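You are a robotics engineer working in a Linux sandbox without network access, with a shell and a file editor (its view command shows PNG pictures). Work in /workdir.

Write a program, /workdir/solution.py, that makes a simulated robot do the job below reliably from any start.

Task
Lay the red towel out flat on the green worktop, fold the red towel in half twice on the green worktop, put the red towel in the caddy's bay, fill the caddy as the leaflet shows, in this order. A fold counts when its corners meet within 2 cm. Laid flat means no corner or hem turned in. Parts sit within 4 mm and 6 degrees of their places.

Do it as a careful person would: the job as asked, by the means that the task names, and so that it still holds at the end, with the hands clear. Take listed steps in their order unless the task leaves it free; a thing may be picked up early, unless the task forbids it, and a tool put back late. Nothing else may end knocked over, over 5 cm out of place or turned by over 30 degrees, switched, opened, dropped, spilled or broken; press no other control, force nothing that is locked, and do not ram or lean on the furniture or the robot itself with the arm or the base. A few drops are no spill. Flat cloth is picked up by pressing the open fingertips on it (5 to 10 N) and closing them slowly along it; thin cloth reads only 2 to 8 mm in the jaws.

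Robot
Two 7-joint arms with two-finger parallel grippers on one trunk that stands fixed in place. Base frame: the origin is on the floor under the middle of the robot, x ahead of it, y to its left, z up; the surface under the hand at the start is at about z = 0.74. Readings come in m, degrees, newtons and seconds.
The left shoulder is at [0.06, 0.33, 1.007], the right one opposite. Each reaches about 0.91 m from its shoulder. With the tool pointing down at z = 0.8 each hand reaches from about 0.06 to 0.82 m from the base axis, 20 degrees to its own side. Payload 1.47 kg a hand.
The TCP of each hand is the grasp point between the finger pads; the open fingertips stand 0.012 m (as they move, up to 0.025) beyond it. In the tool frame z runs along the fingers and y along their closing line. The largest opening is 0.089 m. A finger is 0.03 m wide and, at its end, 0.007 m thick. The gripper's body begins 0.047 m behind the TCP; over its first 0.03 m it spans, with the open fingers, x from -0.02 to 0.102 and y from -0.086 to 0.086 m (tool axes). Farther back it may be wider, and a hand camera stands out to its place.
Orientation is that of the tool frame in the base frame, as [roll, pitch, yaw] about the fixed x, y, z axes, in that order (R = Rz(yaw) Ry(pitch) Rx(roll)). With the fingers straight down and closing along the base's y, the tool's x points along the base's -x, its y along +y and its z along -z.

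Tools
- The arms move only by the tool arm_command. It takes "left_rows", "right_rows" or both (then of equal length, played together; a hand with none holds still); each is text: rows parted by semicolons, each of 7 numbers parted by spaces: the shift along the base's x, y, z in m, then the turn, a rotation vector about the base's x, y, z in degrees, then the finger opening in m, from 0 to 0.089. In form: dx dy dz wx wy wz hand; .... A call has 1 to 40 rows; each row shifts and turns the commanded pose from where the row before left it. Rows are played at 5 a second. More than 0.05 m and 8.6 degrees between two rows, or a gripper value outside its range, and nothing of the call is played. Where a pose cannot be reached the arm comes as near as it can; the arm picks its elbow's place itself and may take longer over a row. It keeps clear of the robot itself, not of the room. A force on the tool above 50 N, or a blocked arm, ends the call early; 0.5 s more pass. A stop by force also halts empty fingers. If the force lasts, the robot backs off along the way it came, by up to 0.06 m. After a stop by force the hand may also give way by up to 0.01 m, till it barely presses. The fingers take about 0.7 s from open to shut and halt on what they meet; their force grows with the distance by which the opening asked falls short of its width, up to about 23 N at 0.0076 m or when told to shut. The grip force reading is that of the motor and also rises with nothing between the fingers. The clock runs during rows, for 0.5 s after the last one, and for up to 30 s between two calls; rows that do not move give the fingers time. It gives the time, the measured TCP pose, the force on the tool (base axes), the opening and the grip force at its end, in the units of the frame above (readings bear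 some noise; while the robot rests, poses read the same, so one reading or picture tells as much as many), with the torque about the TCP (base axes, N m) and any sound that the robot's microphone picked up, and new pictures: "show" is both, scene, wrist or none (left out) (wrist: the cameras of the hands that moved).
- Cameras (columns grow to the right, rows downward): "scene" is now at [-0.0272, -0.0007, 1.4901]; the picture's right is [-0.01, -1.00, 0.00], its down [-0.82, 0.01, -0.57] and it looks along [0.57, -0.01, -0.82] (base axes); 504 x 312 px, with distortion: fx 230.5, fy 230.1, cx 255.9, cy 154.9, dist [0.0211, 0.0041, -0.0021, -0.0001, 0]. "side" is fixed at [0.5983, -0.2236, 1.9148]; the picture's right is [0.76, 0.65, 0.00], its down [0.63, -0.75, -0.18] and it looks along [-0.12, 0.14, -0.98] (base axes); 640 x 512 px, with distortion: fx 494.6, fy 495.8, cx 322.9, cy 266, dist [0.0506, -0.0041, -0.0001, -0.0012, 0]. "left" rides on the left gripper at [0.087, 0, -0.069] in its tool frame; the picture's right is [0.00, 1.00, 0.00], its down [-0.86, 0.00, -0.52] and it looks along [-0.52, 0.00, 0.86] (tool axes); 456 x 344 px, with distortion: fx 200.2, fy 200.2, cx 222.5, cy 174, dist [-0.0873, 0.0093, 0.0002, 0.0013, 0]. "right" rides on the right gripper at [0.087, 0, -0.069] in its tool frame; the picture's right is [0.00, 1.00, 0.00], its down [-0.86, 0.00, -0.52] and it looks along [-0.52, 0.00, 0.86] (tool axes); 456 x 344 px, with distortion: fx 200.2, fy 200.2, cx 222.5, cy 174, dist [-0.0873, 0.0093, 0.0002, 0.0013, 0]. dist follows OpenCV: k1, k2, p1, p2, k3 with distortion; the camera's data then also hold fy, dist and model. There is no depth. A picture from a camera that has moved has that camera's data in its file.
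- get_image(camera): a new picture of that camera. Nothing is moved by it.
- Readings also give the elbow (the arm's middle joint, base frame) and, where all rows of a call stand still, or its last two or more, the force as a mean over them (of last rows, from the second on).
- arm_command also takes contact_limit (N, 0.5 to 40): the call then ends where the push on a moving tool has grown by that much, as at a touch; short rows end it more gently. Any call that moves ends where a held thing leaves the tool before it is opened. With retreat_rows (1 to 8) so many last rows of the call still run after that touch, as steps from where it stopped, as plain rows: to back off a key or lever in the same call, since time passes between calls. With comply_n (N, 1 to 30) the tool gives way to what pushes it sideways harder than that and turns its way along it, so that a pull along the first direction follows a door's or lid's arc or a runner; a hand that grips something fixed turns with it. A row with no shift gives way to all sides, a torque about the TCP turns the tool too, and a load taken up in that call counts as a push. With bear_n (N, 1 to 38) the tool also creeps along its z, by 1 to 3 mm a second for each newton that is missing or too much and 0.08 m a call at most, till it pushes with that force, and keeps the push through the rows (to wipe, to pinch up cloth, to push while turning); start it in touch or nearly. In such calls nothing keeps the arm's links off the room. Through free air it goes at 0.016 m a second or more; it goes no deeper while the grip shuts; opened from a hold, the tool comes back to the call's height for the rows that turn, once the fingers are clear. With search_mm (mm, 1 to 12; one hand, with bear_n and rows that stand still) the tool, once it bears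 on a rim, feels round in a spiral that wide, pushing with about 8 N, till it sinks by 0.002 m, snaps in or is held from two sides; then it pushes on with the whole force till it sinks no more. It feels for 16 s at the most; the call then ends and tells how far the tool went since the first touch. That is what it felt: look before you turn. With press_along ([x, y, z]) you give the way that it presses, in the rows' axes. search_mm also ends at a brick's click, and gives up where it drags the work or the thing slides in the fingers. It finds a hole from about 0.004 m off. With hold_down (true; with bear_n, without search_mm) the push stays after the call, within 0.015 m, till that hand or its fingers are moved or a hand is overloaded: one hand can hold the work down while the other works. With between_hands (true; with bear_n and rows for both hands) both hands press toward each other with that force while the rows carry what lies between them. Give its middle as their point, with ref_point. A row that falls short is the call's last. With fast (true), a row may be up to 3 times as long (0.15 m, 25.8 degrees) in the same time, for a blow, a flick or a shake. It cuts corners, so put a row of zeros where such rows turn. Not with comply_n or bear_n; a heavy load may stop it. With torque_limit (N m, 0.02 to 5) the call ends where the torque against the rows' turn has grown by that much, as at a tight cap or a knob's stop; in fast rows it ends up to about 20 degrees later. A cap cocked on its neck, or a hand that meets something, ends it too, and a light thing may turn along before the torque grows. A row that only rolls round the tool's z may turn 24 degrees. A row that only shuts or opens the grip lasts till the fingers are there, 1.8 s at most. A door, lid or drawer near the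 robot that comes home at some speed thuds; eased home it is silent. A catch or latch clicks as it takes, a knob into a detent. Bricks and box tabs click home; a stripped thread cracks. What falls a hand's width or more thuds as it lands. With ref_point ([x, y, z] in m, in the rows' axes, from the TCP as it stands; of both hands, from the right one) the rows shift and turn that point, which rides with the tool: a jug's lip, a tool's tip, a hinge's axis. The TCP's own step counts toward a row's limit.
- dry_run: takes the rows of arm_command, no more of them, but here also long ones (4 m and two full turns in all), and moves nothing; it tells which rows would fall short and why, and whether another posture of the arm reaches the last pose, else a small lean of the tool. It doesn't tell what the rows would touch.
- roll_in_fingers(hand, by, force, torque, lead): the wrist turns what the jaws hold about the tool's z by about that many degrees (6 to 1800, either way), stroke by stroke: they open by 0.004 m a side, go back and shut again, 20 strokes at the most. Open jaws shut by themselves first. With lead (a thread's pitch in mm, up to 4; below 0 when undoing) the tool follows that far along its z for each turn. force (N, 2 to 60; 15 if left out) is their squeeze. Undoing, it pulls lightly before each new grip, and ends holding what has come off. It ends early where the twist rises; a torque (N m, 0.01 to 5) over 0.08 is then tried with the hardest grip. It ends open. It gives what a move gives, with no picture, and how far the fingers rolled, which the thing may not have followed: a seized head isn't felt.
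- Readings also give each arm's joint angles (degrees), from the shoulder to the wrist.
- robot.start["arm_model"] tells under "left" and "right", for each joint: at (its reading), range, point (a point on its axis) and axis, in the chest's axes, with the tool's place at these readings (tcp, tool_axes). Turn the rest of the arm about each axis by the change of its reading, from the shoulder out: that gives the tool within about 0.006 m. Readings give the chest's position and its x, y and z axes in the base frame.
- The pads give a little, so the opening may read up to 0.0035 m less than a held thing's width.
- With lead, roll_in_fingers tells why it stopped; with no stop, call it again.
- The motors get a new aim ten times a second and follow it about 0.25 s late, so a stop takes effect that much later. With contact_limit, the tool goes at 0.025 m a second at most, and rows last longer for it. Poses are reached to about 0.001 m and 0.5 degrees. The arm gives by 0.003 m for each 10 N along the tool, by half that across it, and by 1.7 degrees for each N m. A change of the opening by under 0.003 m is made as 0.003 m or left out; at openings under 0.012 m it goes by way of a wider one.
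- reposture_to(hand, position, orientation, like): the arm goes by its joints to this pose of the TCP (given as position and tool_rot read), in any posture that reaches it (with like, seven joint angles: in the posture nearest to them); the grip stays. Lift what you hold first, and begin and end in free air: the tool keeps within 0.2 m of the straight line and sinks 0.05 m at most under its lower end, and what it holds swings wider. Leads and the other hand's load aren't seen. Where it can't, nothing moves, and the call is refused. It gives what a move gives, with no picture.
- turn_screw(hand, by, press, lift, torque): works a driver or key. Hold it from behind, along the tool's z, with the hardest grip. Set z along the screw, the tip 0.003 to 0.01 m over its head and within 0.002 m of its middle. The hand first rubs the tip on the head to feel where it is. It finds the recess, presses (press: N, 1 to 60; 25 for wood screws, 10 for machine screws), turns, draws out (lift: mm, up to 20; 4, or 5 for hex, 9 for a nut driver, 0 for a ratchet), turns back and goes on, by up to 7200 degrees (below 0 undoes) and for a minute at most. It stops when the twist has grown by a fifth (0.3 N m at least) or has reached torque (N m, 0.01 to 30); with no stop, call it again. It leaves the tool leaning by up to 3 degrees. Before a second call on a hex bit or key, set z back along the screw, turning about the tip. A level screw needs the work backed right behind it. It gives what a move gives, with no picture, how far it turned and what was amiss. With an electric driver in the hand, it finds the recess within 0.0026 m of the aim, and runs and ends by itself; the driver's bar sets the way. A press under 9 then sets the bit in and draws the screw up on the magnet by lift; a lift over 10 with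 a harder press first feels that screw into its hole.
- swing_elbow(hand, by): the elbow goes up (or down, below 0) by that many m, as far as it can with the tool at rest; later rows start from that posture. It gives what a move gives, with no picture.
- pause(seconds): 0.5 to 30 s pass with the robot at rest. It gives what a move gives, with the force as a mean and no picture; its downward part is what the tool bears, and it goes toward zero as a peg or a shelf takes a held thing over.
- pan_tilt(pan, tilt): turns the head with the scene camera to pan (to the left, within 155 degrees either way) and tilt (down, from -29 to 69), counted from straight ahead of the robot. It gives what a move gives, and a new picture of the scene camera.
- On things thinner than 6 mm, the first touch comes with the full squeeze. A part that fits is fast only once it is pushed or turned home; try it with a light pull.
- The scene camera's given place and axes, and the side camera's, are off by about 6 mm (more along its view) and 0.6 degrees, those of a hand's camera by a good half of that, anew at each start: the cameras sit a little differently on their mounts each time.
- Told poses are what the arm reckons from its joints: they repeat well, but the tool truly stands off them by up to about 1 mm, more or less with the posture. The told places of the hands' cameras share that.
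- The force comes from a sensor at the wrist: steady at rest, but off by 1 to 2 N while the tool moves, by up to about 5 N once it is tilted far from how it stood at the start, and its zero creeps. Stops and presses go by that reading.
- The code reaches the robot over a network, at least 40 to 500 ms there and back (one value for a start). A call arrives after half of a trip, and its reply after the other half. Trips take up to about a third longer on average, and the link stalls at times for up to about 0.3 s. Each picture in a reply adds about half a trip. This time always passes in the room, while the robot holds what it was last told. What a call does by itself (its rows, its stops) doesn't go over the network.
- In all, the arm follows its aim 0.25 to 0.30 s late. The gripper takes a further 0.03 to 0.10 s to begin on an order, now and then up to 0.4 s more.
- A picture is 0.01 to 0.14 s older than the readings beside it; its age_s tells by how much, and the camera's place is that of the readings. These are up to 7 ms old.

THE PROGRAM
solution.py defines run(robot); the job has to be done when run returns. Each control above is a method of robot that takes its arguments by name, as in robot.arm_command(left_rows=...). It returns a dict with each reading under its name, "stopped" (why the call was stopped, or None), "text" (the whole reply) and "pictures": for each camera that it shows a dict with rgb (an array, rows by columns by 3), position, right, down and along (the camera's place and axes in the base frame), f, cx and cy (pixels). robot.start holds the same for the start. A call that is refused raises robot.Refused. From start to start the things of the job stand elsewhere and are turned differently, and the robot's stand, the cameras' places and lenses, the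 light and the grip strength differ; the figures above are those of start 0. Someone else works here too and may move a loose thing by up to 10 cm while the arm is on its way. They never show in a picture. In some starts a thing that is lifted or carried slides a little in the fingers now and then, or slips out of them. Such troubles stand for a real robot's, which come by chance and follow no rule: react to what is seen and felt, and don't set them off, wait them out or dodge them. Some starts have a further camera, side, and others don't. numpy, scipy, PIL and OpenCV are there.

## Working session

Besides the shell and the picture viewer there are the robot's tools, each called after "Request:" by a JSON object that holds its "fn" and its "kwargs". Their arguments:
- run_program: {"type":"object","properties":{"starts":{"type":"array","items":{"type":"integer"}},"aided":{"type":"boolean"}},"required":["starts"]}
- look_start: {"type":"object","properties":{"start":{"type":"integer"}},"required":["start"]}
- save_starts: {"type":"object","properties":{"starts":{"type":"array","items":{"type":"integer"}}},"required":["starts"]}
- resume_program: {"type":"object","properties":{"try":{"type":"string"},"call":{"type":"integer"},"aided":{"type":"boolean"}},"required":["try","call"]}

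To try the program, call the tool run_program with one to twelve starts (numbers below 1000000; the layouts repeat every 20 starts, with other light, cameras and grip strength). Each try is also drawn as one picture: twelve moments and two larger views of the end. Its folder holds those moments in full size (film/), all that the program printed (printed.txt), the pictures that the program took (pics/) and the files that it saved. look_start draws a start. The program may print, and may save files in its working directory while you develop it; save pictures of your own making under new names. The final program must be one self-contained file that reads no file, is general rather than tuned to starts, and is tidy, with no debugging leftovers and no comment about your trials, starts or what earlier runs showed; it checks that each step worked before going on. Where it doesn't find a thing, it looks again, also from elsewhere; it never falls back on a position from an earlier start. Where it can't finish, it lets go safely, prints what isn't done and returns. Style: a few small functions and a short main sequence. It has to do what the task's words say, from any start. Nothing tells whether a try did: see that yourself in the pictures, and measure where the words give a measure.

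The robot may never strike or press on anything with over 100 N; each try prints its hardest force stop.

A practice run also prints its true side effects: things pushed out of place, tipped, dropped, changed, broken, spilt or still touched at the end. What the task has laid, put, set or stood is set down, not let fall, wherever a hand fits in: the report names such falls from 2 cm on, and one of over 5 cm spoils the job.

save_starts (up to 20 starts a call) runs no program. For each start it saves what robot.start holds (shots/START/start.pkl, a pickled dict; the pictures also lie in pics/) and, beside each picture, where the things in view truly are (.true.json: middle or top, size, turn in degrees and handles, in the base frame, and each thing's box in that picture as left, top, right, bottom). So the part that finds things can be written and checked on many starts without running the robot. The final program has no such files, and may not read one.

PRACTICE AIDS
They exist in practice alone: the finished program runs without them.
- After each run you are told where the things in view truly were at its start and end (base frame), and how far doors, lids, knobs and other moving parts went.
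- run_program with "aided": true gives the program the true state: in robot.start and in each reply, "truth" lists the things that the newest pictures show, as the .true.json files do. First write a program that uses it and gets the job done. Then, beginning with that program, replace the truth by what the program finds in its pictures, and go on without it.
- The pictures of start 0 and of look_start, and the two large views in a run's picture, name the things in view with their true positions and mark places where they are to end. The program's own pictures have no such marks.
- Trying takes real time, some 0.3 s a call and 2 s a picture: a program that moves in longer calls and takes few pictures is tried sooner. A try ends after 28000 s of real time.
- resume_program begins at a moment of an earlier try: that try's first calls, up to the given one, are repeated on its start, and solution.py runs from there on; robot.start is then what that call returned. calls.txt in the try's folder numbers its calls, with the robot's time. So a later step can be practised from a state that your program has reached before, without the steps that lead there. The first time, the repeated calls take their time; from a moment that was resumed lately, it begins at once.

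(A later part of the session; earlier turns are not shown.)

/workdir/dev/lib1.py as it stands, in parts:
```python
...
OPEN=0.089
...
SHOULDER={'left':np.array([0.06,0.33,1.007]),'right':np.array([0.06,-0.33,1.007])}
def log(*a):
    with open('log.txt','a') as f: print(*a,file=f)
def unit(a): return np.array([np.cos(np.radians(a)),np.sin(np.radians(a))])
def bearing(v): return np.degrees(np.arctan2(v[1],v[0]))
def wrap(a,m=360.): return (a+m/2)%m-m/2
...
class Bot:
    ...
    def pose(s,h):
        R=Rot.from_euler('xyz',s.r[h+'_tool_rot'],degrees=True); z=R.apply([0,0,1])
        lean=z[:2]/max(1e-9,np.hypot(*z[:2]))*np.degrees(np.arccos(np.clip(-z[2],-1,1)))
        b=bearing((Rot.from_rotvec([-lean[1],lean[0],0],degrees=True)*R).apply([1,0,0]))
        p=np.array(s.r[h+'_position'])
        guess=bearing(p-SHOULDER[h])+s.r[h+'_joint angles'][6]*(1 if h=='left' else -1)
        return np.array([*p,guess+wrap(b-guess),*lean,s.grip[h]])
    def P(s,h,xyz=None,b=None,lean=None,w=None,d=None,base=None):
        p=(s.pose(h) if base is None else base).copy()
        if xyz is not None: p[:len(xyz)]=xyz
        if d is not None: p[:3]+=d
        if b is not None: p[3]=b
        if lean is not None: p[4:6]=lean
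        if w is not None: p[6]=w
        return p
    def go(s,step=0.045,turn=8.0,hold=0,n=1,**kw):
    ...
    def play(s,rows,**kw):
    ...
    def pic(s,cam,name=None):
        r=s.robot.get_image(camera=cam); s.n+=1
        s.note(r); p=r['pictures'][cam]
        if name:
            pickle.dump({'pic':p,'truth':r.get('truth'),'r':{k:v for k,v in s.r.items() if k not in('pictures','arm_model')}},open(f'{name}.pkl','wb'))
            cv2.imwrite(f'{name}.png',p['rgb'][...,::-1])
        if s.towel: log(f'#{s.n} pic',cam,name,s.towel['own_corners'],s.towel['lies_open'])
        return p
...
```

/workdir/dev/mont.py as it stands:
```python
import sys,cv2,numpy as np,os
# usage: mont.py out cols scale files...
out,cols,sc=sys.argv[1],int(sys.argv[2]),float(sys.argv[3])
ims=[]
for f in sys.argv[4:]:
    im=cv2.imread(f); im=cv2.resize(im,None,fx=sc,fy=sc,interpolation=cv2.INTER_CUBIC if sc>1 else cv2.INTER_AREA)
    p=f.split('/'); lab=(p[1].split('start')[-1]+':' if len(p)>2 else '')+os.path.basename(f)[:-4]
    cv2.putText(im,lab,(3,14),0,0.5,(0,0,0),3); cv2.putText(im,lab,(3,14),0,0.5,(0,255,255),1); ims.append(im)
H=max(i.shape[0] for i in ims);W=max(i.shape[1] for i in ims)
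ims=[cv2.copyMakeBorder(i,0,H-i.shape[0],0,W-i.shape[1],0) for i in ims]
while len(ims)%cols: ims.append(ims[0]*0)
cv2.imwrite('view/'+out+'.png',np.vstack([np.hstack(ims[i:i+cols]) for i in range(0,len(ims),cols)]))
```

View /workdir/view/a.png

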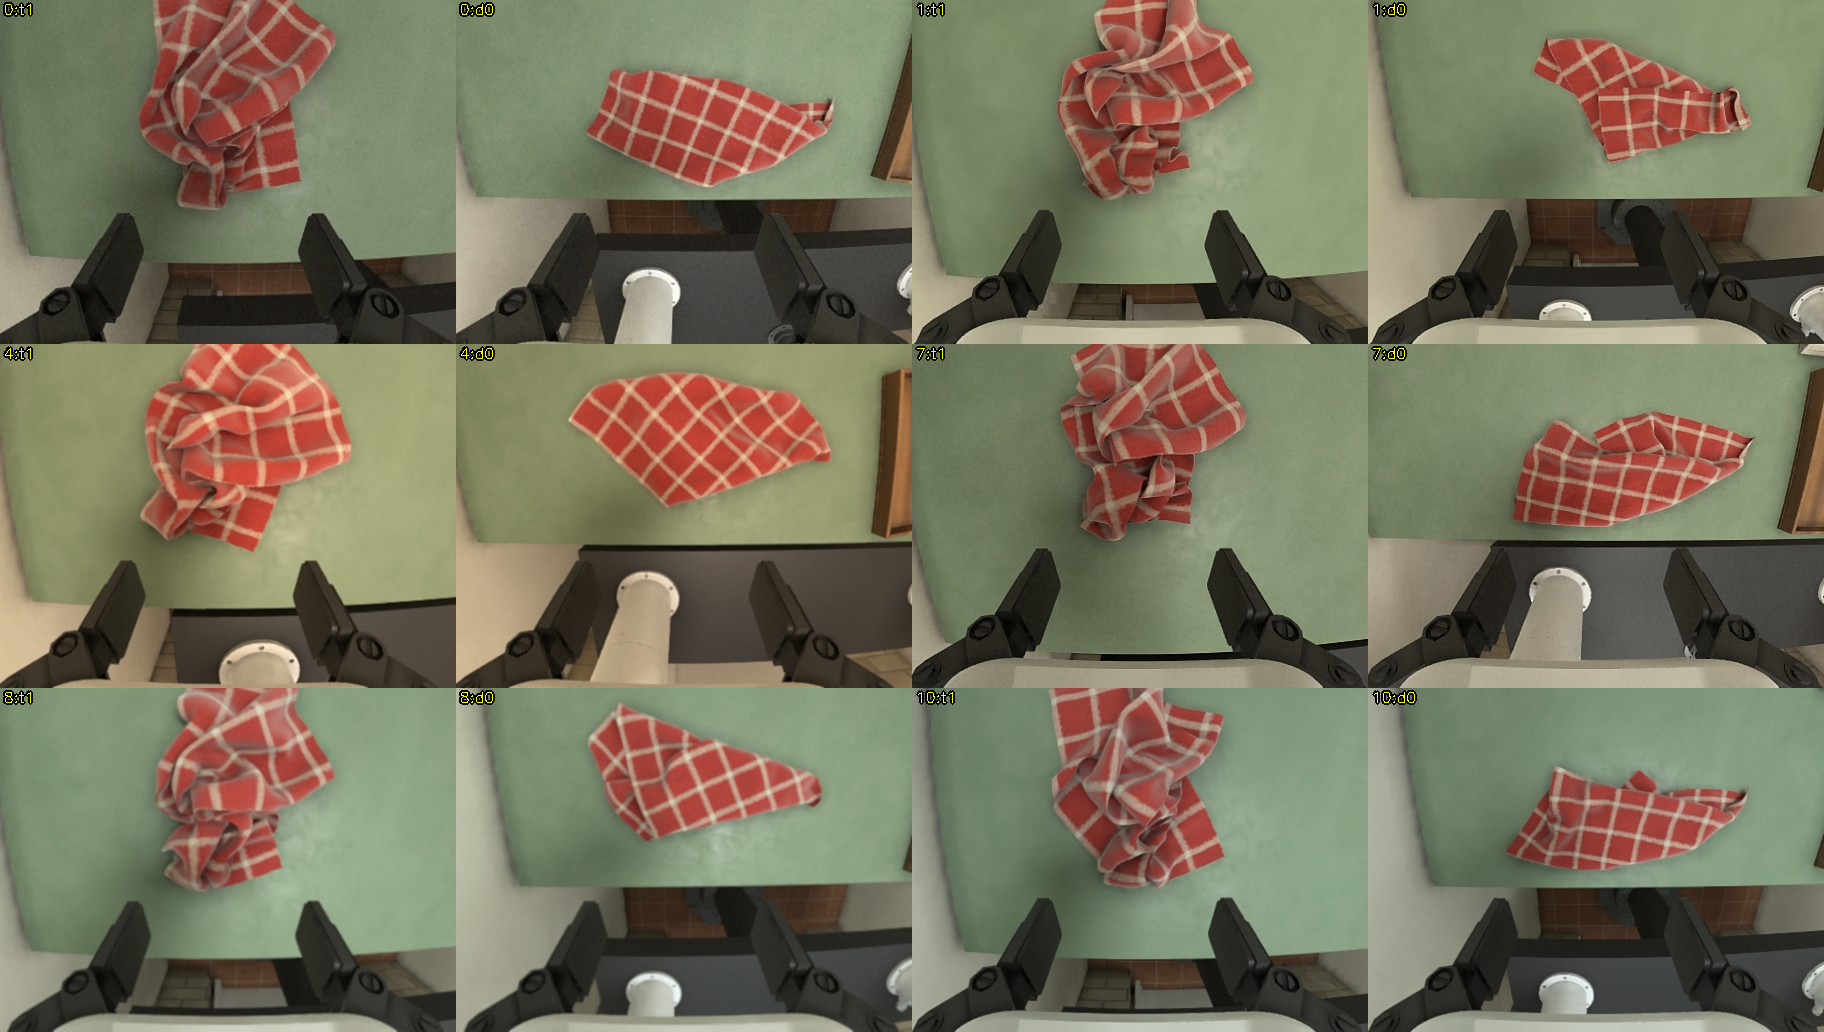

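View /workdir/view/b.png

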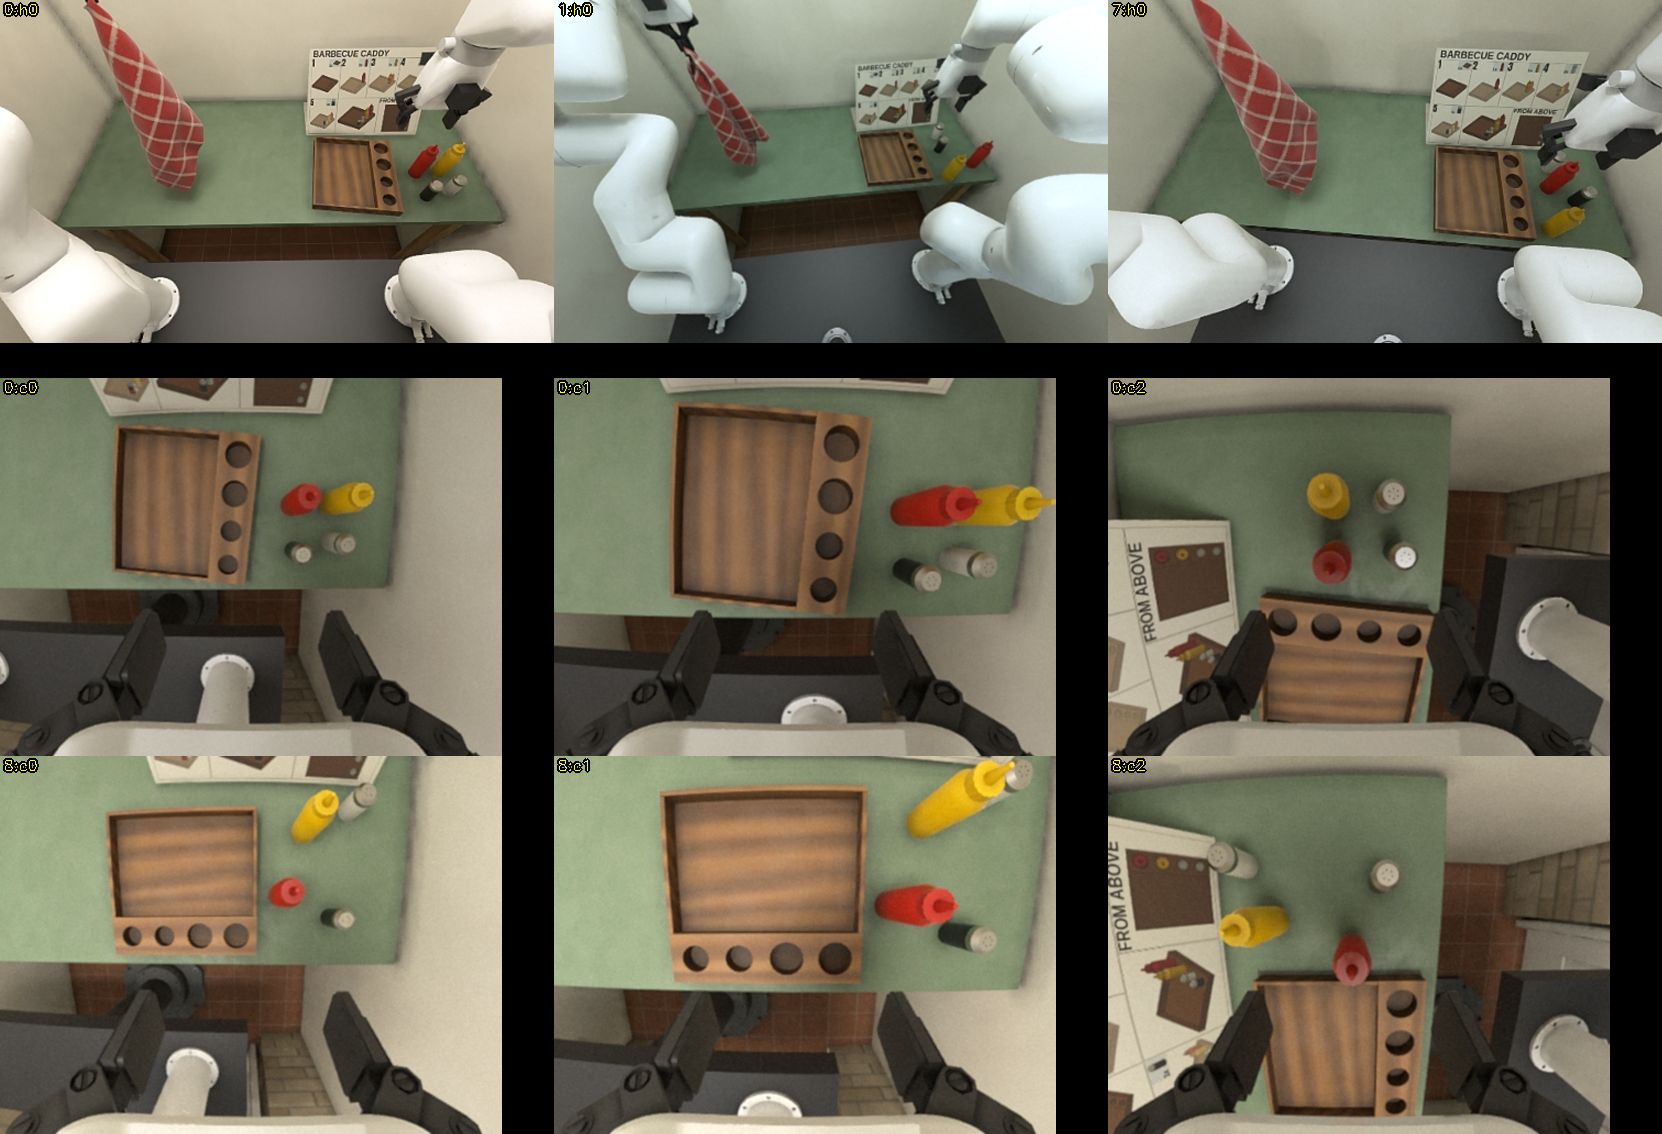

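```bash
cd /workdir
cat >> dev/lib1.py <<'EOF'
TABLE=0.74
def project(p,X):
    X=np.asarray(X,float)-p['position']; d=np.maximum(X@p['along'],1e-6)
    x,y=X@p['right']/d,X@p['down']/d; k1,k2,p1,p2,k3=p['dist']; r2=np.minimum(x*x+y*y,4)
    k=1+r2*(k1+r2*(k2+r2*k3))
    return np.stack([p['f']*(x*k+2*p1*x*y+p2*(r2+2*x*x))+p['cx'],p['fy']*(y*k+p1*(r2+2*y*y)+2*p2*x*y)+p['cy']],-1)
def plan(p,lo,hi,z=TABLE,res=0.001,rows=None):
    X,Y=np.meshgrid(np.arange(lo[0],hi[0],res),np.arange(lo[1],hi[1],res),indexing='ij')
    uv=project(p,np.stack([X,Y,X*0+z],-1)).astype(np.float32)
    h,w=p['rgb'].shape[:2]
    ok=(uv[...,0]>1)&(uv[...,0]<w-2)&(uv[...,1]>1)&(uv[...,1]<(rows or h)-2)
    return cv2.remap(p['rgb'],uv[...,0],uv[...,1],cv2.INTER_CUBIC),ok,np.stack([X,Y],-1)
def redness(im):
    f=cv2.GaussianBlur(im.astype(np.float32),(0,0),0.8)
    return (f[...,0]-f[...,1])/(f[...,0]+f[...,1]+10)
def inward(p,c,r=0.04):
    im,ok,XY=plan(p,c[:2]-0.06,c[:2]+0.06,c[2])
    m=(redness(im)>0.03)&ok&(np.linalg.norm(XY-c[:2],axis=-1)<r)
    v=XY[m].mean(0)-c[:2]
    return v/np.linalg.norm(v)
def reach_lean(h,xyz,L=0.635):
    v=np.array(xyz)-SHOULDER[h]; r=np.hypot(*v[:2])
    for t in range(0,61):
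        s,c=np.sin(np.radians(t)),np.cos(np.radians(t))
        if np.hypot(r-0.247*s-0.076*c,v[2]+0.247*c-0.076*s)<L: break
    return v[:2]/r*t
def at(b,h,xyz,be=None,w=None,base=None):
    return b.P(h,xyz,be,reach_lean(h,xyz),w,base=base)
def view(b,h,xy,H,name,be=0):
    """camera H above the table, xy in the clear part of the picture"""
    u=unit(be); p=np.array([*(np.array(xy)-u*(0.05+0.1*H)),TABLE+H-0.095])
    b.go(**{h:b.P(h,p,be,u*20,OPEN)})
    return b.pic(h,name)
def pinch2(b,spots,w0=0.04,force=7,dw=0.007,z0=0.79):
    """spots: hand -> (corner xy, inward unit, bearing, inset of the outer finger); the inner finger stays put"""
    mid={h:np.array(c[:2])+v*(s0+w0/2) for h,(c,v,be,s0) in spots.items()}
    b.go(**{h:[b.P(h,[*mid[h],z0+0.05],spots[h][2],(0,0),w0),b.P(h,[*mid[h],z0],spots[h][2],(0,0),w0),b.P(h,[*mid[h],0.7675],spots[h][2],(0,0),w0)] for h in spots})
    ws=[w0,w0]+list(np.arange(w0-dw,0.0125,-dw))+[0,0]; dd=-np.diff([w0]+ws)/2
    b.play({h:[[*(spots[h][1]*d),0,0,0,0,w] for w,d in zip(ws,dd)] for h in spots},bear_n=force)
def release(b,outs,w1=0.045,z=0.7675):
    """outs: hand -> outward unit"""
    b.go(**{h:b.P(h,[*b.pose(h)[:2],z]) for h in outs},step=0.01)
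    ws=[0.013]+list(np.arange(0.02,w1+0.004,0.008)); dd=np.diff([0]+ws)/2
    b.play({h:[[*(outs[h]*d),0,0,0,0,w] for w,d in zip(ws,dd)]+[[0,0,0,0,0,0,ws[-1]],[0,0,.02,0,0,0,ws[-1]],[0,0,.04,0,0,0,ws[-1]]] for h in outs})
EOF
cat > dev/e4.py <<'EOF'
def choose(h,c,v,later=()):
    """camera bearing across the closing line v, far from the wrist's limit now and after the later turns"""
    az=bearing(c[:2]-SHOULDER[h][:2]); best=None
    for sg in (90,-90):
        be=az+wrap(bearing(v)+sg-az)
        cost=max([abs(be-az)]+[abs(be+wrap(t-bearing(v))-az) for t in later])
        if best is None or cost<best[0]: best=(cost,be)
    return best[1]
def run(robot):
    b=Bot(robot); T=b.things
    tx,ty,_=T['green worktop']['top']; c=np.array(b.towel['centre']); k=np.array(T['barbecue caddy']['centre'])
    L,R='left','right'; front=tx-0.28; y0=k[1]+0.15+0.06
    b.go(left=[b.P(L),b.P(L,[c[0]-0.08,c[1],1.0],0,(20,0))],right=[b.P(R,[*b.pose(R)[:2],1.1]),b.P(R,[0.4,-0.25,1.1],0,(20,0))])
    p=b.pic(L,'t0')
    own=np.array(b.towel['own_corners']); out=np.array(b.towel['corners'])
    sc=[np.linalg.norm(out-o,axis=1).min()+(o[2]-0.741) for o in own]
    i=int(np.argmin(sc)); A=own[i]; v=inward(p,A)
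    be=choose(L,A,v,[-90])
    pinch2(b,{L:(A,v,be,0.012)})
    b.pic(L,'g0')
    off=be-bearing(v)                       # bearing of the camera less that of the inward line
    def beL(inw): return -20+wrap(inw+off+20)
    x=max(front+0.16,0.42)
    b.go(left=[b.P(L,d=[0,0,0.1]),at(b,L,[x+0.05,0.3,1.27],beL(-90)),at(b,L,[x,y0+0.0,1.25],beL(-90))],hold=2)
    b.go(left=[at(b,L,[x,y0+0.14,1.17]),at(b,L,[x,y0+0.46,0.95])],step=0.03)
    b.pic('scene','s0')
    C=np.array(b.towel['own_corners'])[(i+2)%4]
    p=view(b,R,C[:2],0.25,'t1')
    C=np.array(b.towel['own_corners'])[(i+2)%4]; v=inward(p,C)
    be=choose(R,C,v,[90])
    pinch2(b,{R:(C,v,be,0.012)}); offR=be-bearing(v)
    b.pic(R,'g1')
    def beR(inw): return 30+wrap(inw+offR-30)
    x0=max(front,0.28); x1=x0+0.33; ya,yb=y0+0.02+0.41,y0+0.02
    b.go(left=[at(b,L,[x,y0+0.46,1.0]),at(b,L,[x0,ya,1.04])],right=[b.P(R,d=[0,0.02,0.1]),at(b,R,[x0,yb,1.04],beR(90))],hold=2)
    b.pic('scene','s1')
    b.go(left=[at(b,L,[x0+0.1,ya,0.96]),at(b,L,[x1,ya,0.78])],right=[at(b,R,[x0+0.1,yb,0.96]),at(b,R,[x1,yb,0.78])],step=0.03)
    release(b,{R:unit(-90)})
    p=view(b,R,[x1-0.15,yb+0.1],0.32,'t2')
    own=np.array(b.towel['own_corners'])
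    D=own[3-i]; v=inward(p,D)
    be=choose(R,D,v,[45,135])
    pinch2(b,{R:(D,v,be,0.012)}); offR=be-bearing(v)
    b.pic(R,'g2')
    ya,yb=y0+0.03+0.335,y0+0.03
    b.go(left=[b.P(L,d=[0,0,0.1]),at(b,L,[x1+0.05,ya,1.1],beL(-45))],right=[b.P(R,d=[0,0,0.1]),at(b,R,[x1+0.05,yb,1.1],beR(45))],hold=2)
    b.pic('scene','s2')
    x2=x0+0.05
    b.go(left=[at(b,L,[x1-0.03,ya,1.0]),at(b,L,[x2,ya,0.78])],right=[at(b,R,[x1-0.03,yb,1.0]),at(b,R,[x2,yb,0.78])],step=0.03)
    release(b,{L:unit(135),R:unit(-135)})
    b.go(right=b.P(R,[0.4,-0.25,1.05],0,(20,0)),left=b.P(L,d=[0,0,0.1]))
    view(b,L,[x2+0.13,(ya+yb)/2],0.38,'t3')
EOF
cat dev/lib1.py dev/e4.py > solution.py
```

```text
(no output)
```

Request:
{"fn": "run_program", "kwargs": {"starts": [0,1,4,7,8,10], "aided": true}}

```text
start 0: the program ran to its end; ended at 70 s after 31 calls; force stops 0; side effects: none; picture: runs/006_start0/film.png
truly, at the start (base frame, m): red towel middle [0.486, 0.391, 0.755], its own corners [[0.424, 0.437, 0.741], [0.395, 0.29, 0.742], [0.565, 0.272, 0.741], [0.647, 0.469, 0.741]], 37% lying open; green worktop top [0.56, 0.0, 0.74], turned 90.0 degrees; caddy's bay top [0.453, -0.216, 0.746], turned -96.0 degrees; barbecue caddy middle [0.45, -0.25, 0.757], turned -96.0 degrees; ketchup bottle middle [0.454, -0.467, 0.818], turned -83.0 degrees; mustard bottle middle [0.458, -0.546, 0.818], turned -80.0 degrees; salt pot middle [0.379, -0.552, 0.781], turned 153.0 degrees; pepper pot middle [0.361, -0.473, 0.781], turned -17.0 degrees; leaflet middle [0.729, -0.312, 0.873], turned -90.0 degrees
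truly, at the end (base frame, m): red towel middle [0.445, 0.163, 0.742], its own corners [[0.296, -0.036, 0.741], [0.582, -0.05, 0.741], [0.586, 0.383, 0.741], [0.303, 0.358, 0.742]], 96% lying open; green worktop top [0.56, 0.0, 0.74], turned 90.0 degrees; caddy's bay top [0.453, -0.216, 0.746], turned -96.0 degrees; barbecue caddy middle [0.45, -0.25, 0.757], turned -96.0 degrees; ketchup bottle middle [0.454, -0.467, 0.818], turned -83.0 degrees; mustard bottle middle [0.458, -0.546, 0.818], turned -80.0 degrees; salt pot middle [0.379, -0.552, 0.781], turned 153.0 degrees; pepper pot middle [0.361, -0.473, 0.781], turned -17.0 degrees; leaflet middle [0.729, -0.312, 0.873], turned -90.0 degrees

start 1: the program ran to its end; ended at 69 s after 31 calls; force stops 0; side effects: none; picture: runs/006_start1/film.png
truly, at the start (base frame, m): red towel middle [0.628, 0.329, 0.759], its own corners [[0.579, 0.387, 0.741], [0.555, 0.257, 0.746], [0.681, 0.203, 0.741], [0.742, 0.36, 0.741]], 29% lying open; green worktop top [0.66, -0.05, 0.74], turned 90.0 degrees; caddy's bay top [0.537, -0.288, 0.746], turned -91.0 degrees; barbecue caddy middle [0.537, -0.322, 0.757], turned -91.0 degrees; ketchup bottle middle [0.461, -0.665, 0.818], turned 3.0 degrees; mustard bottle middle [0.409, -0.532, 0.818], turned -59.0 degrees; salt pot middle [0.645, -0.568, 0.781], turned 0.0 degrees; pepper pot middle [0.558, -0.551, 0.781], turned 126.0 degrees
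truly, at the end (base frame, m): red towel middle [0.615, 0.228, 0.753], its own corners [[0.715, 0.123, 0.741], [0.733, 0.139, 0.741], [0.672, 0.327, 0.741], [0.415, 0.293, 0.741]], 33% lying open; green worktop top [0.66, -0.05, 0.74], turned 90.0 degrees; caddy's bay top [0.537, -0.288, 0.746], turned -91.0 degrees; barbecue caddy middle [0.537, -0.322, 0.757], turned -91.0 degrees; ketchup bottle middle [0.461, -0.665, 0.818], turned 3.0 degrees; mustard bottle middle [0.409, -0.532, 0.818], turned -59.0 degrees; salt pot middle [0.645, -0.568, 0.781], turned 0.0 degrees; pepper pot middle [0.558, -0.551, 0.781], turned 126.0 degrees

start 4: the program ran to its end; ended at 72 s after 31 calls; force stops 0; side effects: none; picture: runs/006_start4/film.png
truly, at the start (base frame, m): red towel middle [0.388, 0.388, 0.757], its own corners [[0.362, 0.458, 0.741], [0.262, 0.346, 0.741], [0.398, 0.252, 0.741], [0.566, 0.396, 0.741]], 37% lying open; green worktop top [0.46, 0.0, 0.74], turned 90.0 degrees; caddy's bay top [0.352, -0.199, 0.746], turned -82.0 degrees; barbecue caddy middle [0.357, -0.233, 0.757], turned -82.0 degrees; ketchup bottle middle [0.325, -0.621, 0.818], turned 20.0 degrees; mustard bottle middle [0.445, -0.474, 0.818], turned 52.0 degrees; salt pot middle [0.445, -0.58, 0.781], turned 120.0 degrees; pepper pot middle [0.325, -0.516, 0.781], turned -9.0 degrees; leaflet middle [0.634, -0.34, 0.873], turned -90.0 degrees
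truly, at the end (base frame, m): red towel middle [0.448, 0.187, 0.743], its own corners [[0.579, 0.414, 0.741], [0.295, 0.374, 0.741], [0.304, -0.008, 0.748], [0.589, -0.017, 0.745]], 92% lying open; green worktop top [0.46, 0.0, 0.74], turned 90.0 degrees; caddy's bay top [0.352, -0.199, 0.746], turned -82.0 degrees; barbecue caddy middle [0.357, -0.233, 0.757], turned -82.0 degrees; ketchup bottle middle [0.325, -0.621, 0.818], turned 20.0 degrees; mustard bottle middle [0.445, -0.474, 0.818], turned 52.0 degrees; salt pot middle [0.445, -0.58, 0.781], turned 120.0 degrees; pepper pot middle [0.325, -0.516, 0.781], turned -9.0 degrees; leaflet middle [0.634, -0.34, 0.873], turned -90.0 degrees

start 7: the program ran to its end; ended at 62 s after 31 calls; force stops 0; side effects: none; picture: runs/006_start7/film.png
truly, at the start (base frame, m): red towel middle [0.484, 0.405, 0.76], its own corners [[0.425, 0.471, 0.741], [0.392, 0.336, 0.752], [0.519, 0.285, 0.741], [0.594, 0.481, 0.741]], 29% lying open; green worktop top [0.46, 0.05, 0.74], turned 90.0 degrees; caddy's bay top [0.34, -0.209, 0.746], turned -91.0 degrees; barbecue caddy middle [0.339, -0.243, 0.757], turned -91.0 degrees; ketchup bottle middle [0.371, -0.457, 0.818], turned 166.0 degrees; mustard bottle middle [0.236, -0.434, 0.818], turned 91.0 degrees; salt pot middle [0.444, -0.472, 0.781], turned 55.0 degrees; pepper pot middle [0.329, -0.525, 0.781], turned 179.0 degrees; leaflet middle [0.608, -0.285, 0.873], turned -89.0 degrees
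truly, at the end (base frame, m): red towel middle [0.469, 0.238, 0.749], its own corners [[0.366, 0.207, 0.741], [0.59, 0.024, 0.741], [0.558, 0.416, 0.741], [0.283, 0.372, 0.742]], 56% lying open; green worktop top [0.46, 0.05, 0.74], turned 90.0 degrees; caddy's bay top [0.339, -0.209, 0.746], turned -91.0 degrees; barbecue caddy middle [0.339, -0.243, 0.757], turned -91.0 degrees; ketchup bottle middle [0.371, -0.457, 0.818], turned 166.0 degrees; mustard bottle middle [0.236, -0.434, 0.818], turned 91.0 degrees; salt pot middle [0.444, -0.472, 0.781], turned 55.0 degrees; pepper pot middle [0.329, -0.525, 0.781], turned 179.0 degrees; leaflet middle [0.596, -0.293, 0.873], turned -85.0 degrees

start 8: the program crashed; ended at 45 s after 20 calls; force stops 0; side effects: cd towel on the floor; picture: runs/006_start8/film.png
truly, at the start (base frame, m): red towel middle [0.552, 0.279, 0.759], its own corners [[0.498, 0.333, 0.741], [0.463, 0.2, 0.741], [0.589, 0.159, 0.741], [0.71, 0.315, 0.741]], 30% lying open; green worktop top [0.61, -0.1, 0.74], turned 90.0 degrees; caddy's bay top [0.525, -0.334, 0.746], turned -180.0 degrees; barbecue caddy middle [0.491, -0.335, 0.757], turned -180.0 degrees; ketchup bottle middle [0.471, -0.525, 0.818], turned -9.0 degrees; mustard bottle middle [0.595, -0.568, 0.818], turned 14.0 degrees; salt pot middle [0.638, -0.655, 0.781], turned 160.0 degrees; pepper pot middle [0.428, -0.629, 0.781], turned 45.0 degrees
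truly, at the end (base frame, m): red towel middle [0.284, 0.081, 0.022], its own corners [[0.273, -0.127, 0.001], [0.177, 0.034, 0.056], [0.257, 0.127, 0.008], [0.426, 0.231, 0.001]], 35% lying open; green worktop top [0.61, -0.1, 0.74], turned 90.0 degrees; caddy's bay top [0.525, -0.334, 0.746], turned -180.0 degrees; barbecue caddy middle [0.491, -0.335, 0.757], turned -180.0 degrees; ketchup bottle middle [0.471, -0.525, 0.818], turned -9.0 degrees; mustard bottle middle [0.595, -0.568, 0.818], turned 14.0 degrees; salt pot middle [0.638, -0.655, 0.781], turned 160.0 degrees; pepper pot middle [0.428, -0.629, 0.781], turned 45.0 degrees
solution.py:94: RuntimeWarning: Mean of empty slice.
  v=XY[m].mean(0)-c[:2]
  ret = um.true_divide(
Traceback (most recent call last):
  File "solution.py", line 162, in run
    pinch2(b,{R:(D,v,be,0.012)}); offR=be-bearing(v)
    ~~~~~~^^^^^^^^^^^^^^^^^^^^^^
  File "solution.py", line 112, in pinch2
    b.go(**{h:[b.P(h,[*mid[h],z0+0.05],spots[h][2],(0,0),w0),b.P(h,[*mid[h],z0],spots[h][2],(0,0),w0),b.P(h,[*mid[h],0.7675],spots[h][2],(0,0),w0)] for h in spots})
    ~~~~^^^^^^^^^^^^^^^^^^^^^^^^^^^^^^^^^^^^^^^^^^^^^^^^^^^^^^^^^^^^^^^^^^^^^^^^^^^^^^^^^^^^^^^^^^^^^^^^^^^^^^^^^^^^^^^^^^^^^^^^^^^^^^^^^^^^^^^^^^^^^^^^^^^^^^^^^^^^
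  File "solution.py", line 45, in go
    N=max(N,int(np.ceil(np.linalg.norm(d[:3])/step-1e-6)),int(np.ceil((abs(d[3])+np.hypot(*d[4:6]))/turn)))
            ~~~^^^^^^^^^^^^^^^^^^^^^^^^^^^^^^^^^^^^^^^^^^
ValueError: cannot convert float NaN to integer

start 10: the program ran to its end; ended at 66 s after 31 calls; force stops 0; side effects: none; picture: runs/006_start10/film.png
truly, at the start (base frame, m): red towel middle [0.553, 0.316, 0.758], its own corners [[0.49, 0.349, 0.741], [0.478, 0.201, 0.742], [0.646, 0.228, 0.741], [0.682, 0.421, 0.741]], 33% lying open; green worktop top [0.61, -0.1, 0.74], turned 90.0 degrees; caddy's bay top [0.501, -0.291, 0.746], turned -94.0 degrees; barbecue caddy middle [0.498, -0.325, 0.757], turned -94.0 degrees; ketchup bottle middle [0.406, -0.661, 0.818], turned 102.0 degrees; mustard bottle middle [0.494, -0.584, 0.818], turned -156.0 degrees; salt pot middle [0.634, -0.575, 0.781], turned -107.0 degrees; pepper pot middle [0.655, -0.66, 0.781], turned -117.0 degrees
truly, at the end (base frame, m): red towel middle [0.508, 0.081, 0.743], its own corners [[0.364, -0.087, 0.743], [0.636, -0.119, 0.761], [0.64, 0.305, 0.741], [0.358, 0.27, 0.741]], 92% lying open; green worktop top [0.61, -0.1, 0.74], turned 90.0 degrees; caddy's bay top [0.501, -0.291, 0.746], turned -94.0 degrees; barbecue caddy middle [0.498, -0.325, 0.757], turned -94.0 degrees; ketchup bottle middle [0.406, -0.661, 0.818], turned 102.0 degrees; mustard bottle middle [0.494, -0.584, 0.818], turned -156.0 degrees; salt pot middle [0.634, -0.575, 0.781], turned -107.0 degrees; pepper pot middle [0.655, -0.66, 0.781], turned -117.0 degrees; leaflet middle [0.769, -0.34, 0.873], turned -91.0 degrees
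```

```bash
cd /workdir; cut -c1-250 runs/006_start0/log.txt; python3 dev/mont.py a 6 0.66 $(for s in 0 1 4 7 8 10; do echo runs/006_start$s/{g0,t1,s1,t2,s2,t3}.png; done)
```

```text
#1 t=6.5 (6.5/8s) r29 L [0.407 0.392 0.999] [ 0 20  0] F[0.1, 0.3, 0.0] w0.0889 j[-13 -40   0 152   6  48 -16] R [ 0.399 -0.249  1.1  ] [ 0 20  0] F[0.4, 0.0, -0.4] w0.0889 j[ 22 -41  -4 136 -10  66  22] 
#2 pic left t0 [[0.424, 0.437, 0.741], [0.395, 0.29, 0.742], [0.565, 0.272, 0.741], [0.647, 0.469, 0.741]] 0.37
#3 t=10.4 (3.9/6s) r11 L [0.626 0.445 0.767] [-41   0   0] F[-0.1, 0.1, 0.2] w0.0396 j[-11  35  -1 102   1  42 -53] 
#4 t=12.7 (2.3/10s) r7 L [0.615 0.431 0.766] [-41   1   0] F[1.0, 1.4, 6.2] w0.0033 j[-10  33   0 106   0  40 -52] 
#5 pic left g0 [[0.424, 0.437, 0.741], [0.395, 0.29, 0.742], [0.565, 0.272, 0.741], [0.625, 0.442, 0.741]] 0.35
#6 t=18.6 (5.9/30s) r23 L [ 0.438 -0.041  1.245] [ 0  6 -7] F[0.0, 0.1, -0.4] w0.0029 j[ 28  16  23  53  -7 103  48] 
#7 t=23.3 (4.7/17s) r19 L [0.441 0.421 0.95 ] [0 0 0] F[-0.2, 0.1, 0.0] w0.0029 j[ -1 -14 -11 134  -3  60 -11] 
#8 pic scene s0 [[0.438, 0.155, 0.741], [0.413, 0.021, 0.741], [0.564, 0.407, 0.753], [0.44, 0.431, 0.91]] 0.45
#9 t=26.2 (2.9/8s) r8 R [0.338 0.022 0.895] [ 0 20  0] F[-0.3, 0.2, 0.0] w0.0889 j[ 21  -6  36 139 -22  37  74] 
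#10 pic right t1 [[0.438, 0.155, 0.741], [0.413, 0.021, 0.741], [0.564, 0.407, 0.753], [0.44, 0.431, 0.91]] 0.45
#11 t=29.2 (3.0/8s) r8 R [0.402 0.051 0.768] [20  0  0] F[0.1, 0.3, 0.3] w0.04 j[ 20  29  28 118 -22  38  43] 
#12 t=31.4 (2.2/10s) r7 R [0.397 0.069 0.766] [20  1  0] F[0.1, -1.7, 7.1] w0.0035 j[ 23  30  28 116 -23  38  46] 
#13 pic right g1 [[0.438, 0.155, 0.741], [0.403, 0.057, 0.74], [0.565, 0.408, 0.753], [0.439, 0.431, 0.91]] 0.43
#14 t=35.0 (3.6/15s) r11 L [0.28 0.39 1.04] [0 0 0] F[-0.1, 0.0, -0.1] w0.0029 j[ -4 -52  -7 145  -6  87  -8] R [ 0.278 -0.02   1.036] [0 0 0] F[0.1, 0.5, -0.1] w0.0024 j[ 18 -23  31 124  12  76  44] 
#15 pic scene s1 [[0.248, 0.08, 0.79], [0.278, -0.028, 0.996], [0.372, 0.296, 0.801], [0.279, 0.401, 1.0]] 0.37
#16 t=39.4 (4.4/16s) r15 L [0.611 0.389 0.78 ] [0 0 0] F[-0.3, 0.0, -0.1] w0.0029 j[ -1  31  -6 108   4  42  -9] R [ 0.611 -0.02   0.78 ] [0 0 0] F[0.3, 0.5, 0.2] w0.0024 j[ 15  46  19  84 -17  53  39] 
#17 t=40.6 (1.2/5s) r2 R [ 0.611 -0.02   0.768] [0 0 0] F[-0.1, 0.5, 2.7] w0.0024 j[ 15  47  19  84 -17  52  39] 
#18 t=43.1 (2.5/10s) r8 R [ 0.61  -0.043  0.825] [0 0 0] F[-0.1, -0.5, -0.4] w0.0444 j[ 11  40  21  87 -16  56  37] 
#19 t=45.5 (2.4/9s) r7 R [0.378 0.08  0.967] [ 0 20  0] F[0.2, 0.0, 0.3] w0.0884 j[ 29   3  30 118 -24  51  72] 
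#20 pic right t2 [[0.372, 0.071, 0.741], [0.621, -0.062, 0.741], [0.542, 0.303, 0.741], [0.609, 0.401, 0.741]] 0.58
#21 t=49.7 (4.2/16s) r15 R [0.402 0.082 0.767] [-71   0   0] F[0.2, 0.1, 0.0] w0.04 j[ 31  31  20 112 -17  39 132] 
#22 t=52.0 (2.3/10s) r7 R [0.421 0.09  0.766] [-71   0   0] F[-1.9, -0.2, 6.1] w0.0033 j[ 31  34  20 108 -16  40 131] 
#23 pic right g2 [[0.412, 0.087, 0.74], [0.621, -0.062, 0.741], [0.542, 0.302, 0.741], [0.609, 0.401, 0.741]] 0.56
#24 t=56.0 (4.0/19s) r13 L [0.659 0.325 1.099] [45  0  0] F[-0.1, 0.0, -0.3] w0.0029 j[  7  30 -11  55   5  96  43] R [ 0.659 -0.011  1.096] [-45  12   5] F[-0.3, 0.1, -0.4] w0.0029 j[ 19  38  19  48 -13  83  78] 
#25 pic scene s2 [[0.655, -0.007, 1.054], [0.672, -0.04, 0.813], [0.705, 0.378, 0.837], [0.649, 0.331, 1.059]] 0.2
#26 t=60.8 (4.8/21s) r17 L [0.331 0.325 0.78 ] [45  0  0] F[-0.1, 0.0, 0.0] w0.0029 j[  8 -15  -9 169  -5  25  49] R [ 0.331 -0.01   0.781] [-45   0   0] F[0.5, 0.0, -0.5] w0.0029 j[ 21  12  27 140 -10  30 102] 
#27 t=62.1 (1.3/6s) r2 L [0.332 0.325 0.768] [45  0  0] F[-0.1, 0.1, 0.5] w0.0029 j[  9 -11  -9 169  -4  21  49] R [ 0.331 -0.01   0.767] [-45   0   0] F[-0.2, 0.4, 0.5] w0.0024 j[ 22  14  26 140 -13  28 104] 
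#28 t=64.5 (2.4/8s) r8 L [0.316 0.342 0.827] [45  1  0] F[-0.1, 0.2, 0.2] w0.044 j[  7 -30 -12 170  -9  40  48] R [ 0.315 -0.026  0.827] [-45   0   0] F[-0.4, 0.1, 0.2] w0.0436 j[ 20   0  30 143   1  37  94] 
#29 t=67.2 (2.7/3s) r9 L [0.316 0.34  0.927] [45  0  0] F[0.0, 0.1, -0.1] w0.044 j[  7 -44  -9 160  -6  64  48] R [ 0.4  -0.25  1.05] [ 0 20  0] F[-0.1, 0.1, 0.3] w0.0436 j[ 17 -42  -1 145  -7  57  19] 
#30 t=69.9 (2.7/3s) r9 L [0.372 0.158 1.025] [ 0 20  0] F[0.1, 0.3, 0.1] w0.0889 j[ 27 -38   7 146  -8  55  36] 
#31 pic left t3 [[0.296, -0.036, 0.741], [0.582, -0.05, 0.741], [0.586, 0.383, 0.741], [0.303, 0.358, 0.742]] 0.96[ WARN:0@0.187] global loadsave.cpp:275 findDecoder imread_('runs/006_start8/s2.png'): can't open/read file: check file path/integrity
Traceback (most recent call last):
  File "/workdir/dev/mont.py", line 6, in <module>
    im=cv2.imread(f); im=cv2.resize(im,None,fx=sc,fy=sc,interpolation=cv2.INTER_CUBIC if sc>1 else cv2.INTER_AREA)
                         ~~~~~~~~~~^^^^^^^^^^^^^^^^^^^^^^^^^^^^^^^^^^^^^^^^^^^^^^^^^^^^^^^^^^^^^^^^^^^^^^^^^^^^^^^
cv2.error: OpenCV(4.12.0) /io/opencv/modules/imgproc/src/resize.cpp:4208: error: (-215:Assertion failed) !ssize.empty() in function 'resize'
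```

```bash
cd /workdir; sed -i 's/im=cv2.imread(f); /im=cv2.imread(f) if os.path.exists(f) else np.zeros((20,20,3),np.uint8); /' dev/mont.py;  python3 dev/mont.py a 6 0.66 $(for s in 0 1 4 7 8 10; do echo runs/006_start$s/{g0,t1,s1,t2,s2,t3}.png; done); for s in 1 4 7 8 10; do echo == $s; grep -v pic runs/006_start$s/log.txt | sed -E 's/ j\[[^]]*\]//g; s/ F\[[^]]*\]//g' | grep -E "^#(4|6|12|14|16|22|24) |stopp|reach" | cut -c1-260; done
```

```text
== 1
#4 t=11.4 (2.1/10s) r7 L [0.713 0.32  0.766] [-37   1   0] w0.0027 
#6 t=17.4 (6.0/32s) r25 L [ 0.537 -0.114  1.244] [  0  20 -19] w0.0024 
#12 t=29.5 (2.1/9s) r7 R [0.569 0.087 0.766] [-20   1   0] w0.0032 
#14 t=33.1 (3.6/16s) r13 L [0.38  0.318 1.04 ] [0 0 0] w0.0024 R [ 0.379 -0.091  1.035] [0 0 0] w0.0027 
#16 t=38.0 (4.9/20s) r15 L [0.71  0.318 0.781] [0 0 0] w0.0024 R [ 0.71  -0.092  0.78 ] [0 0 0] w0.0027 
#22 t=51.6 (2.1/10s) r7 R [0.521 0.033 0.766] [-76   0   0] w0.0016 
#24 t=54.9 (3.3/16s) r13 L [0.757 0.257 1.087] [42 17 -2] w0.0024 R [ 0.746 -0.077  1.083] [-47  23   8] w0.0 stopped in row 11 (right hand): the held thing left the tool; the comm
== 4
#4 t=14.1 (2.2/10s) r7 L [0.309 0.369 0.766] [118   0   0] w0.0029 
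#6 t=21.0 (6.9/35s) r28 L [ 0.419 -0.023  1.248] [ 0  4 -4] w0.0024 
#12 t=33.8 (2.2/10s) r7 R [0.379 0.095 0.766] [20  1  0] w0.0029 
#14 t=37.2 (3.4/13s) r11 L [0.28  0.407 1.04 ] [0 0 0] w0.0024 R [ 0.28  -0.003  1.037] [0 0 0] w0.0029 
#16 t=41.4 (4.2/19s) r15 L [0.611 0.406 0.781] [0 0 0] w0.0029 R [ 0.61  -0.003  0.78 ] [0 0 0] w0.0029 
#22 t=53.7 (2.2/11s) r7 R [0.415 0.107 0.766] [-70   0   0] w0.0016 
#24 t=57.5 (3.8/16s) r13 L [0.659 0.342 1.1  ] [45  0  0] w0.0024 R [0.659 0.005 1.096] [-45  13   7] w0.0016 
== 7
#4 t=11.4 (2.7/12s) r7 L [0.583 0.432 0.766] [-15   0   0] w0.0023 
#6 t=16.9 (5.5/28s) r23 L [ 0.417 -0.034  1.245] [ 0  4 -4] w0.0023 
#12 t=28.6 (2.0/7s) r7 R [0.4   0.093 0.766] [5 0 0] w0.0027 
#14 t=31.7 (3.1/13s) r11 L [0.28  0.397 1.04 ] [0 0 0] w0.0023 R [ 0.279 -0.013  1.036] [0 0 0] w0.0027 
#16 t=35.6 (3.9/17s) r15 L [0.611 0.397 0.78 ] [0 0 0] w0.0023 R [ 0.61  -0.012  0.78 ] [0 0 0] w0.0027 
#22 t=46.9 (2.1/9s) r7 R [0.414 0.114 0.766] [-71   0   0] w0.0016 
#24 t=49.2 (2.3/10s) r13 L [0.63  0.372 0.963] [17  0  0] w0.0023 R [0.507 0.068 0.951] [-61   4   2] w0.0 stopped in row 7 (right hand): the held thing left the tool; the comma
== 8
#4 t=11.1 (2.0/10s) r7 L [0.486 0.245 0.766] [-25   0   0] w0.0031 
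#6 t=18.9 (7.8/41s) r35 L [ 0.488 -0.122  1.247] [-180   17  -17] w0.0027 
#12 t=30.1 (2.1/9s) r7 R [0.481 0.029 0.768] [15  1  0] w0.0043 
#14 t=33.3 (3.2/15s) r12 L [0.329 0.305 1.04 ] [-180    0    0] w0.0035 R [ 0.329 -0.105  1.035] [0 0 0] w0.0039 
#16 t=35.4 (2.1/8s) r15 L [0.329 0.304 1.04 ] [-179    0    0] w0.0035 R [ 0.329 -0.104  1.036] [0 0 0] w0.0039 stopped in row 1 (left hand): the arm was blocked (forearm on somethin
#17 t=41.3 (5.9/31s) r27 R [ 0.329 -0.104  0.776] [0 0 0] w0.0031 stopped in row 27 (left hand): the held thing left the tool; the comma
== 10
#4 t=11.0 (2.1/9s) r7 L [0.656 0.379 0.766] [-33   0   0] w0.0036 
#6 t=16.9 (5.9/32s) r25 L [ 0.487 -0.117  1.245] [  0  16 -17] w0.0032 
#12 t=28.4 (2.0/9s) r7 R [ 0.459 -0.003  0.767] [23  0  0] w0.0036 
#14 t=31.5 (3.1/13s) r11 L [0.33  0.315 1.04 ] [-1  0  0] w0.0032 R [ 0.328 -0.094  1.037] [0 0 0] w0.0028 
#16 t=36.2 (4.7/19s) r15 L [0.66  0.315 0.78 ] [-1  0  0] w0.0032 R [ 0.661 -0.095  0.781] [0 0 0] w0.0028 
#22 t=48.6 (2.1/9s) r7 R [ 0.49  -0.001  0.767] [-68   0   0] w0.0012 
#24 t=52.1 (3.5/17s) r13 L [0.711 0.251 1.1  ] [45  9 -1] w0.0028 R [ 0.71  -0.086  1.095] [-45  15   5] w0.0008 
#26 t=56.6 (4.5/22s) r17 L [0.38  0.25  0.781] [45  0  0] w0.0024 R [ 0.38  -0.085  0.781] [-45   0   0] w0.0 stopped in row 17 (right hand): the held thing left the tool; the comm
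```

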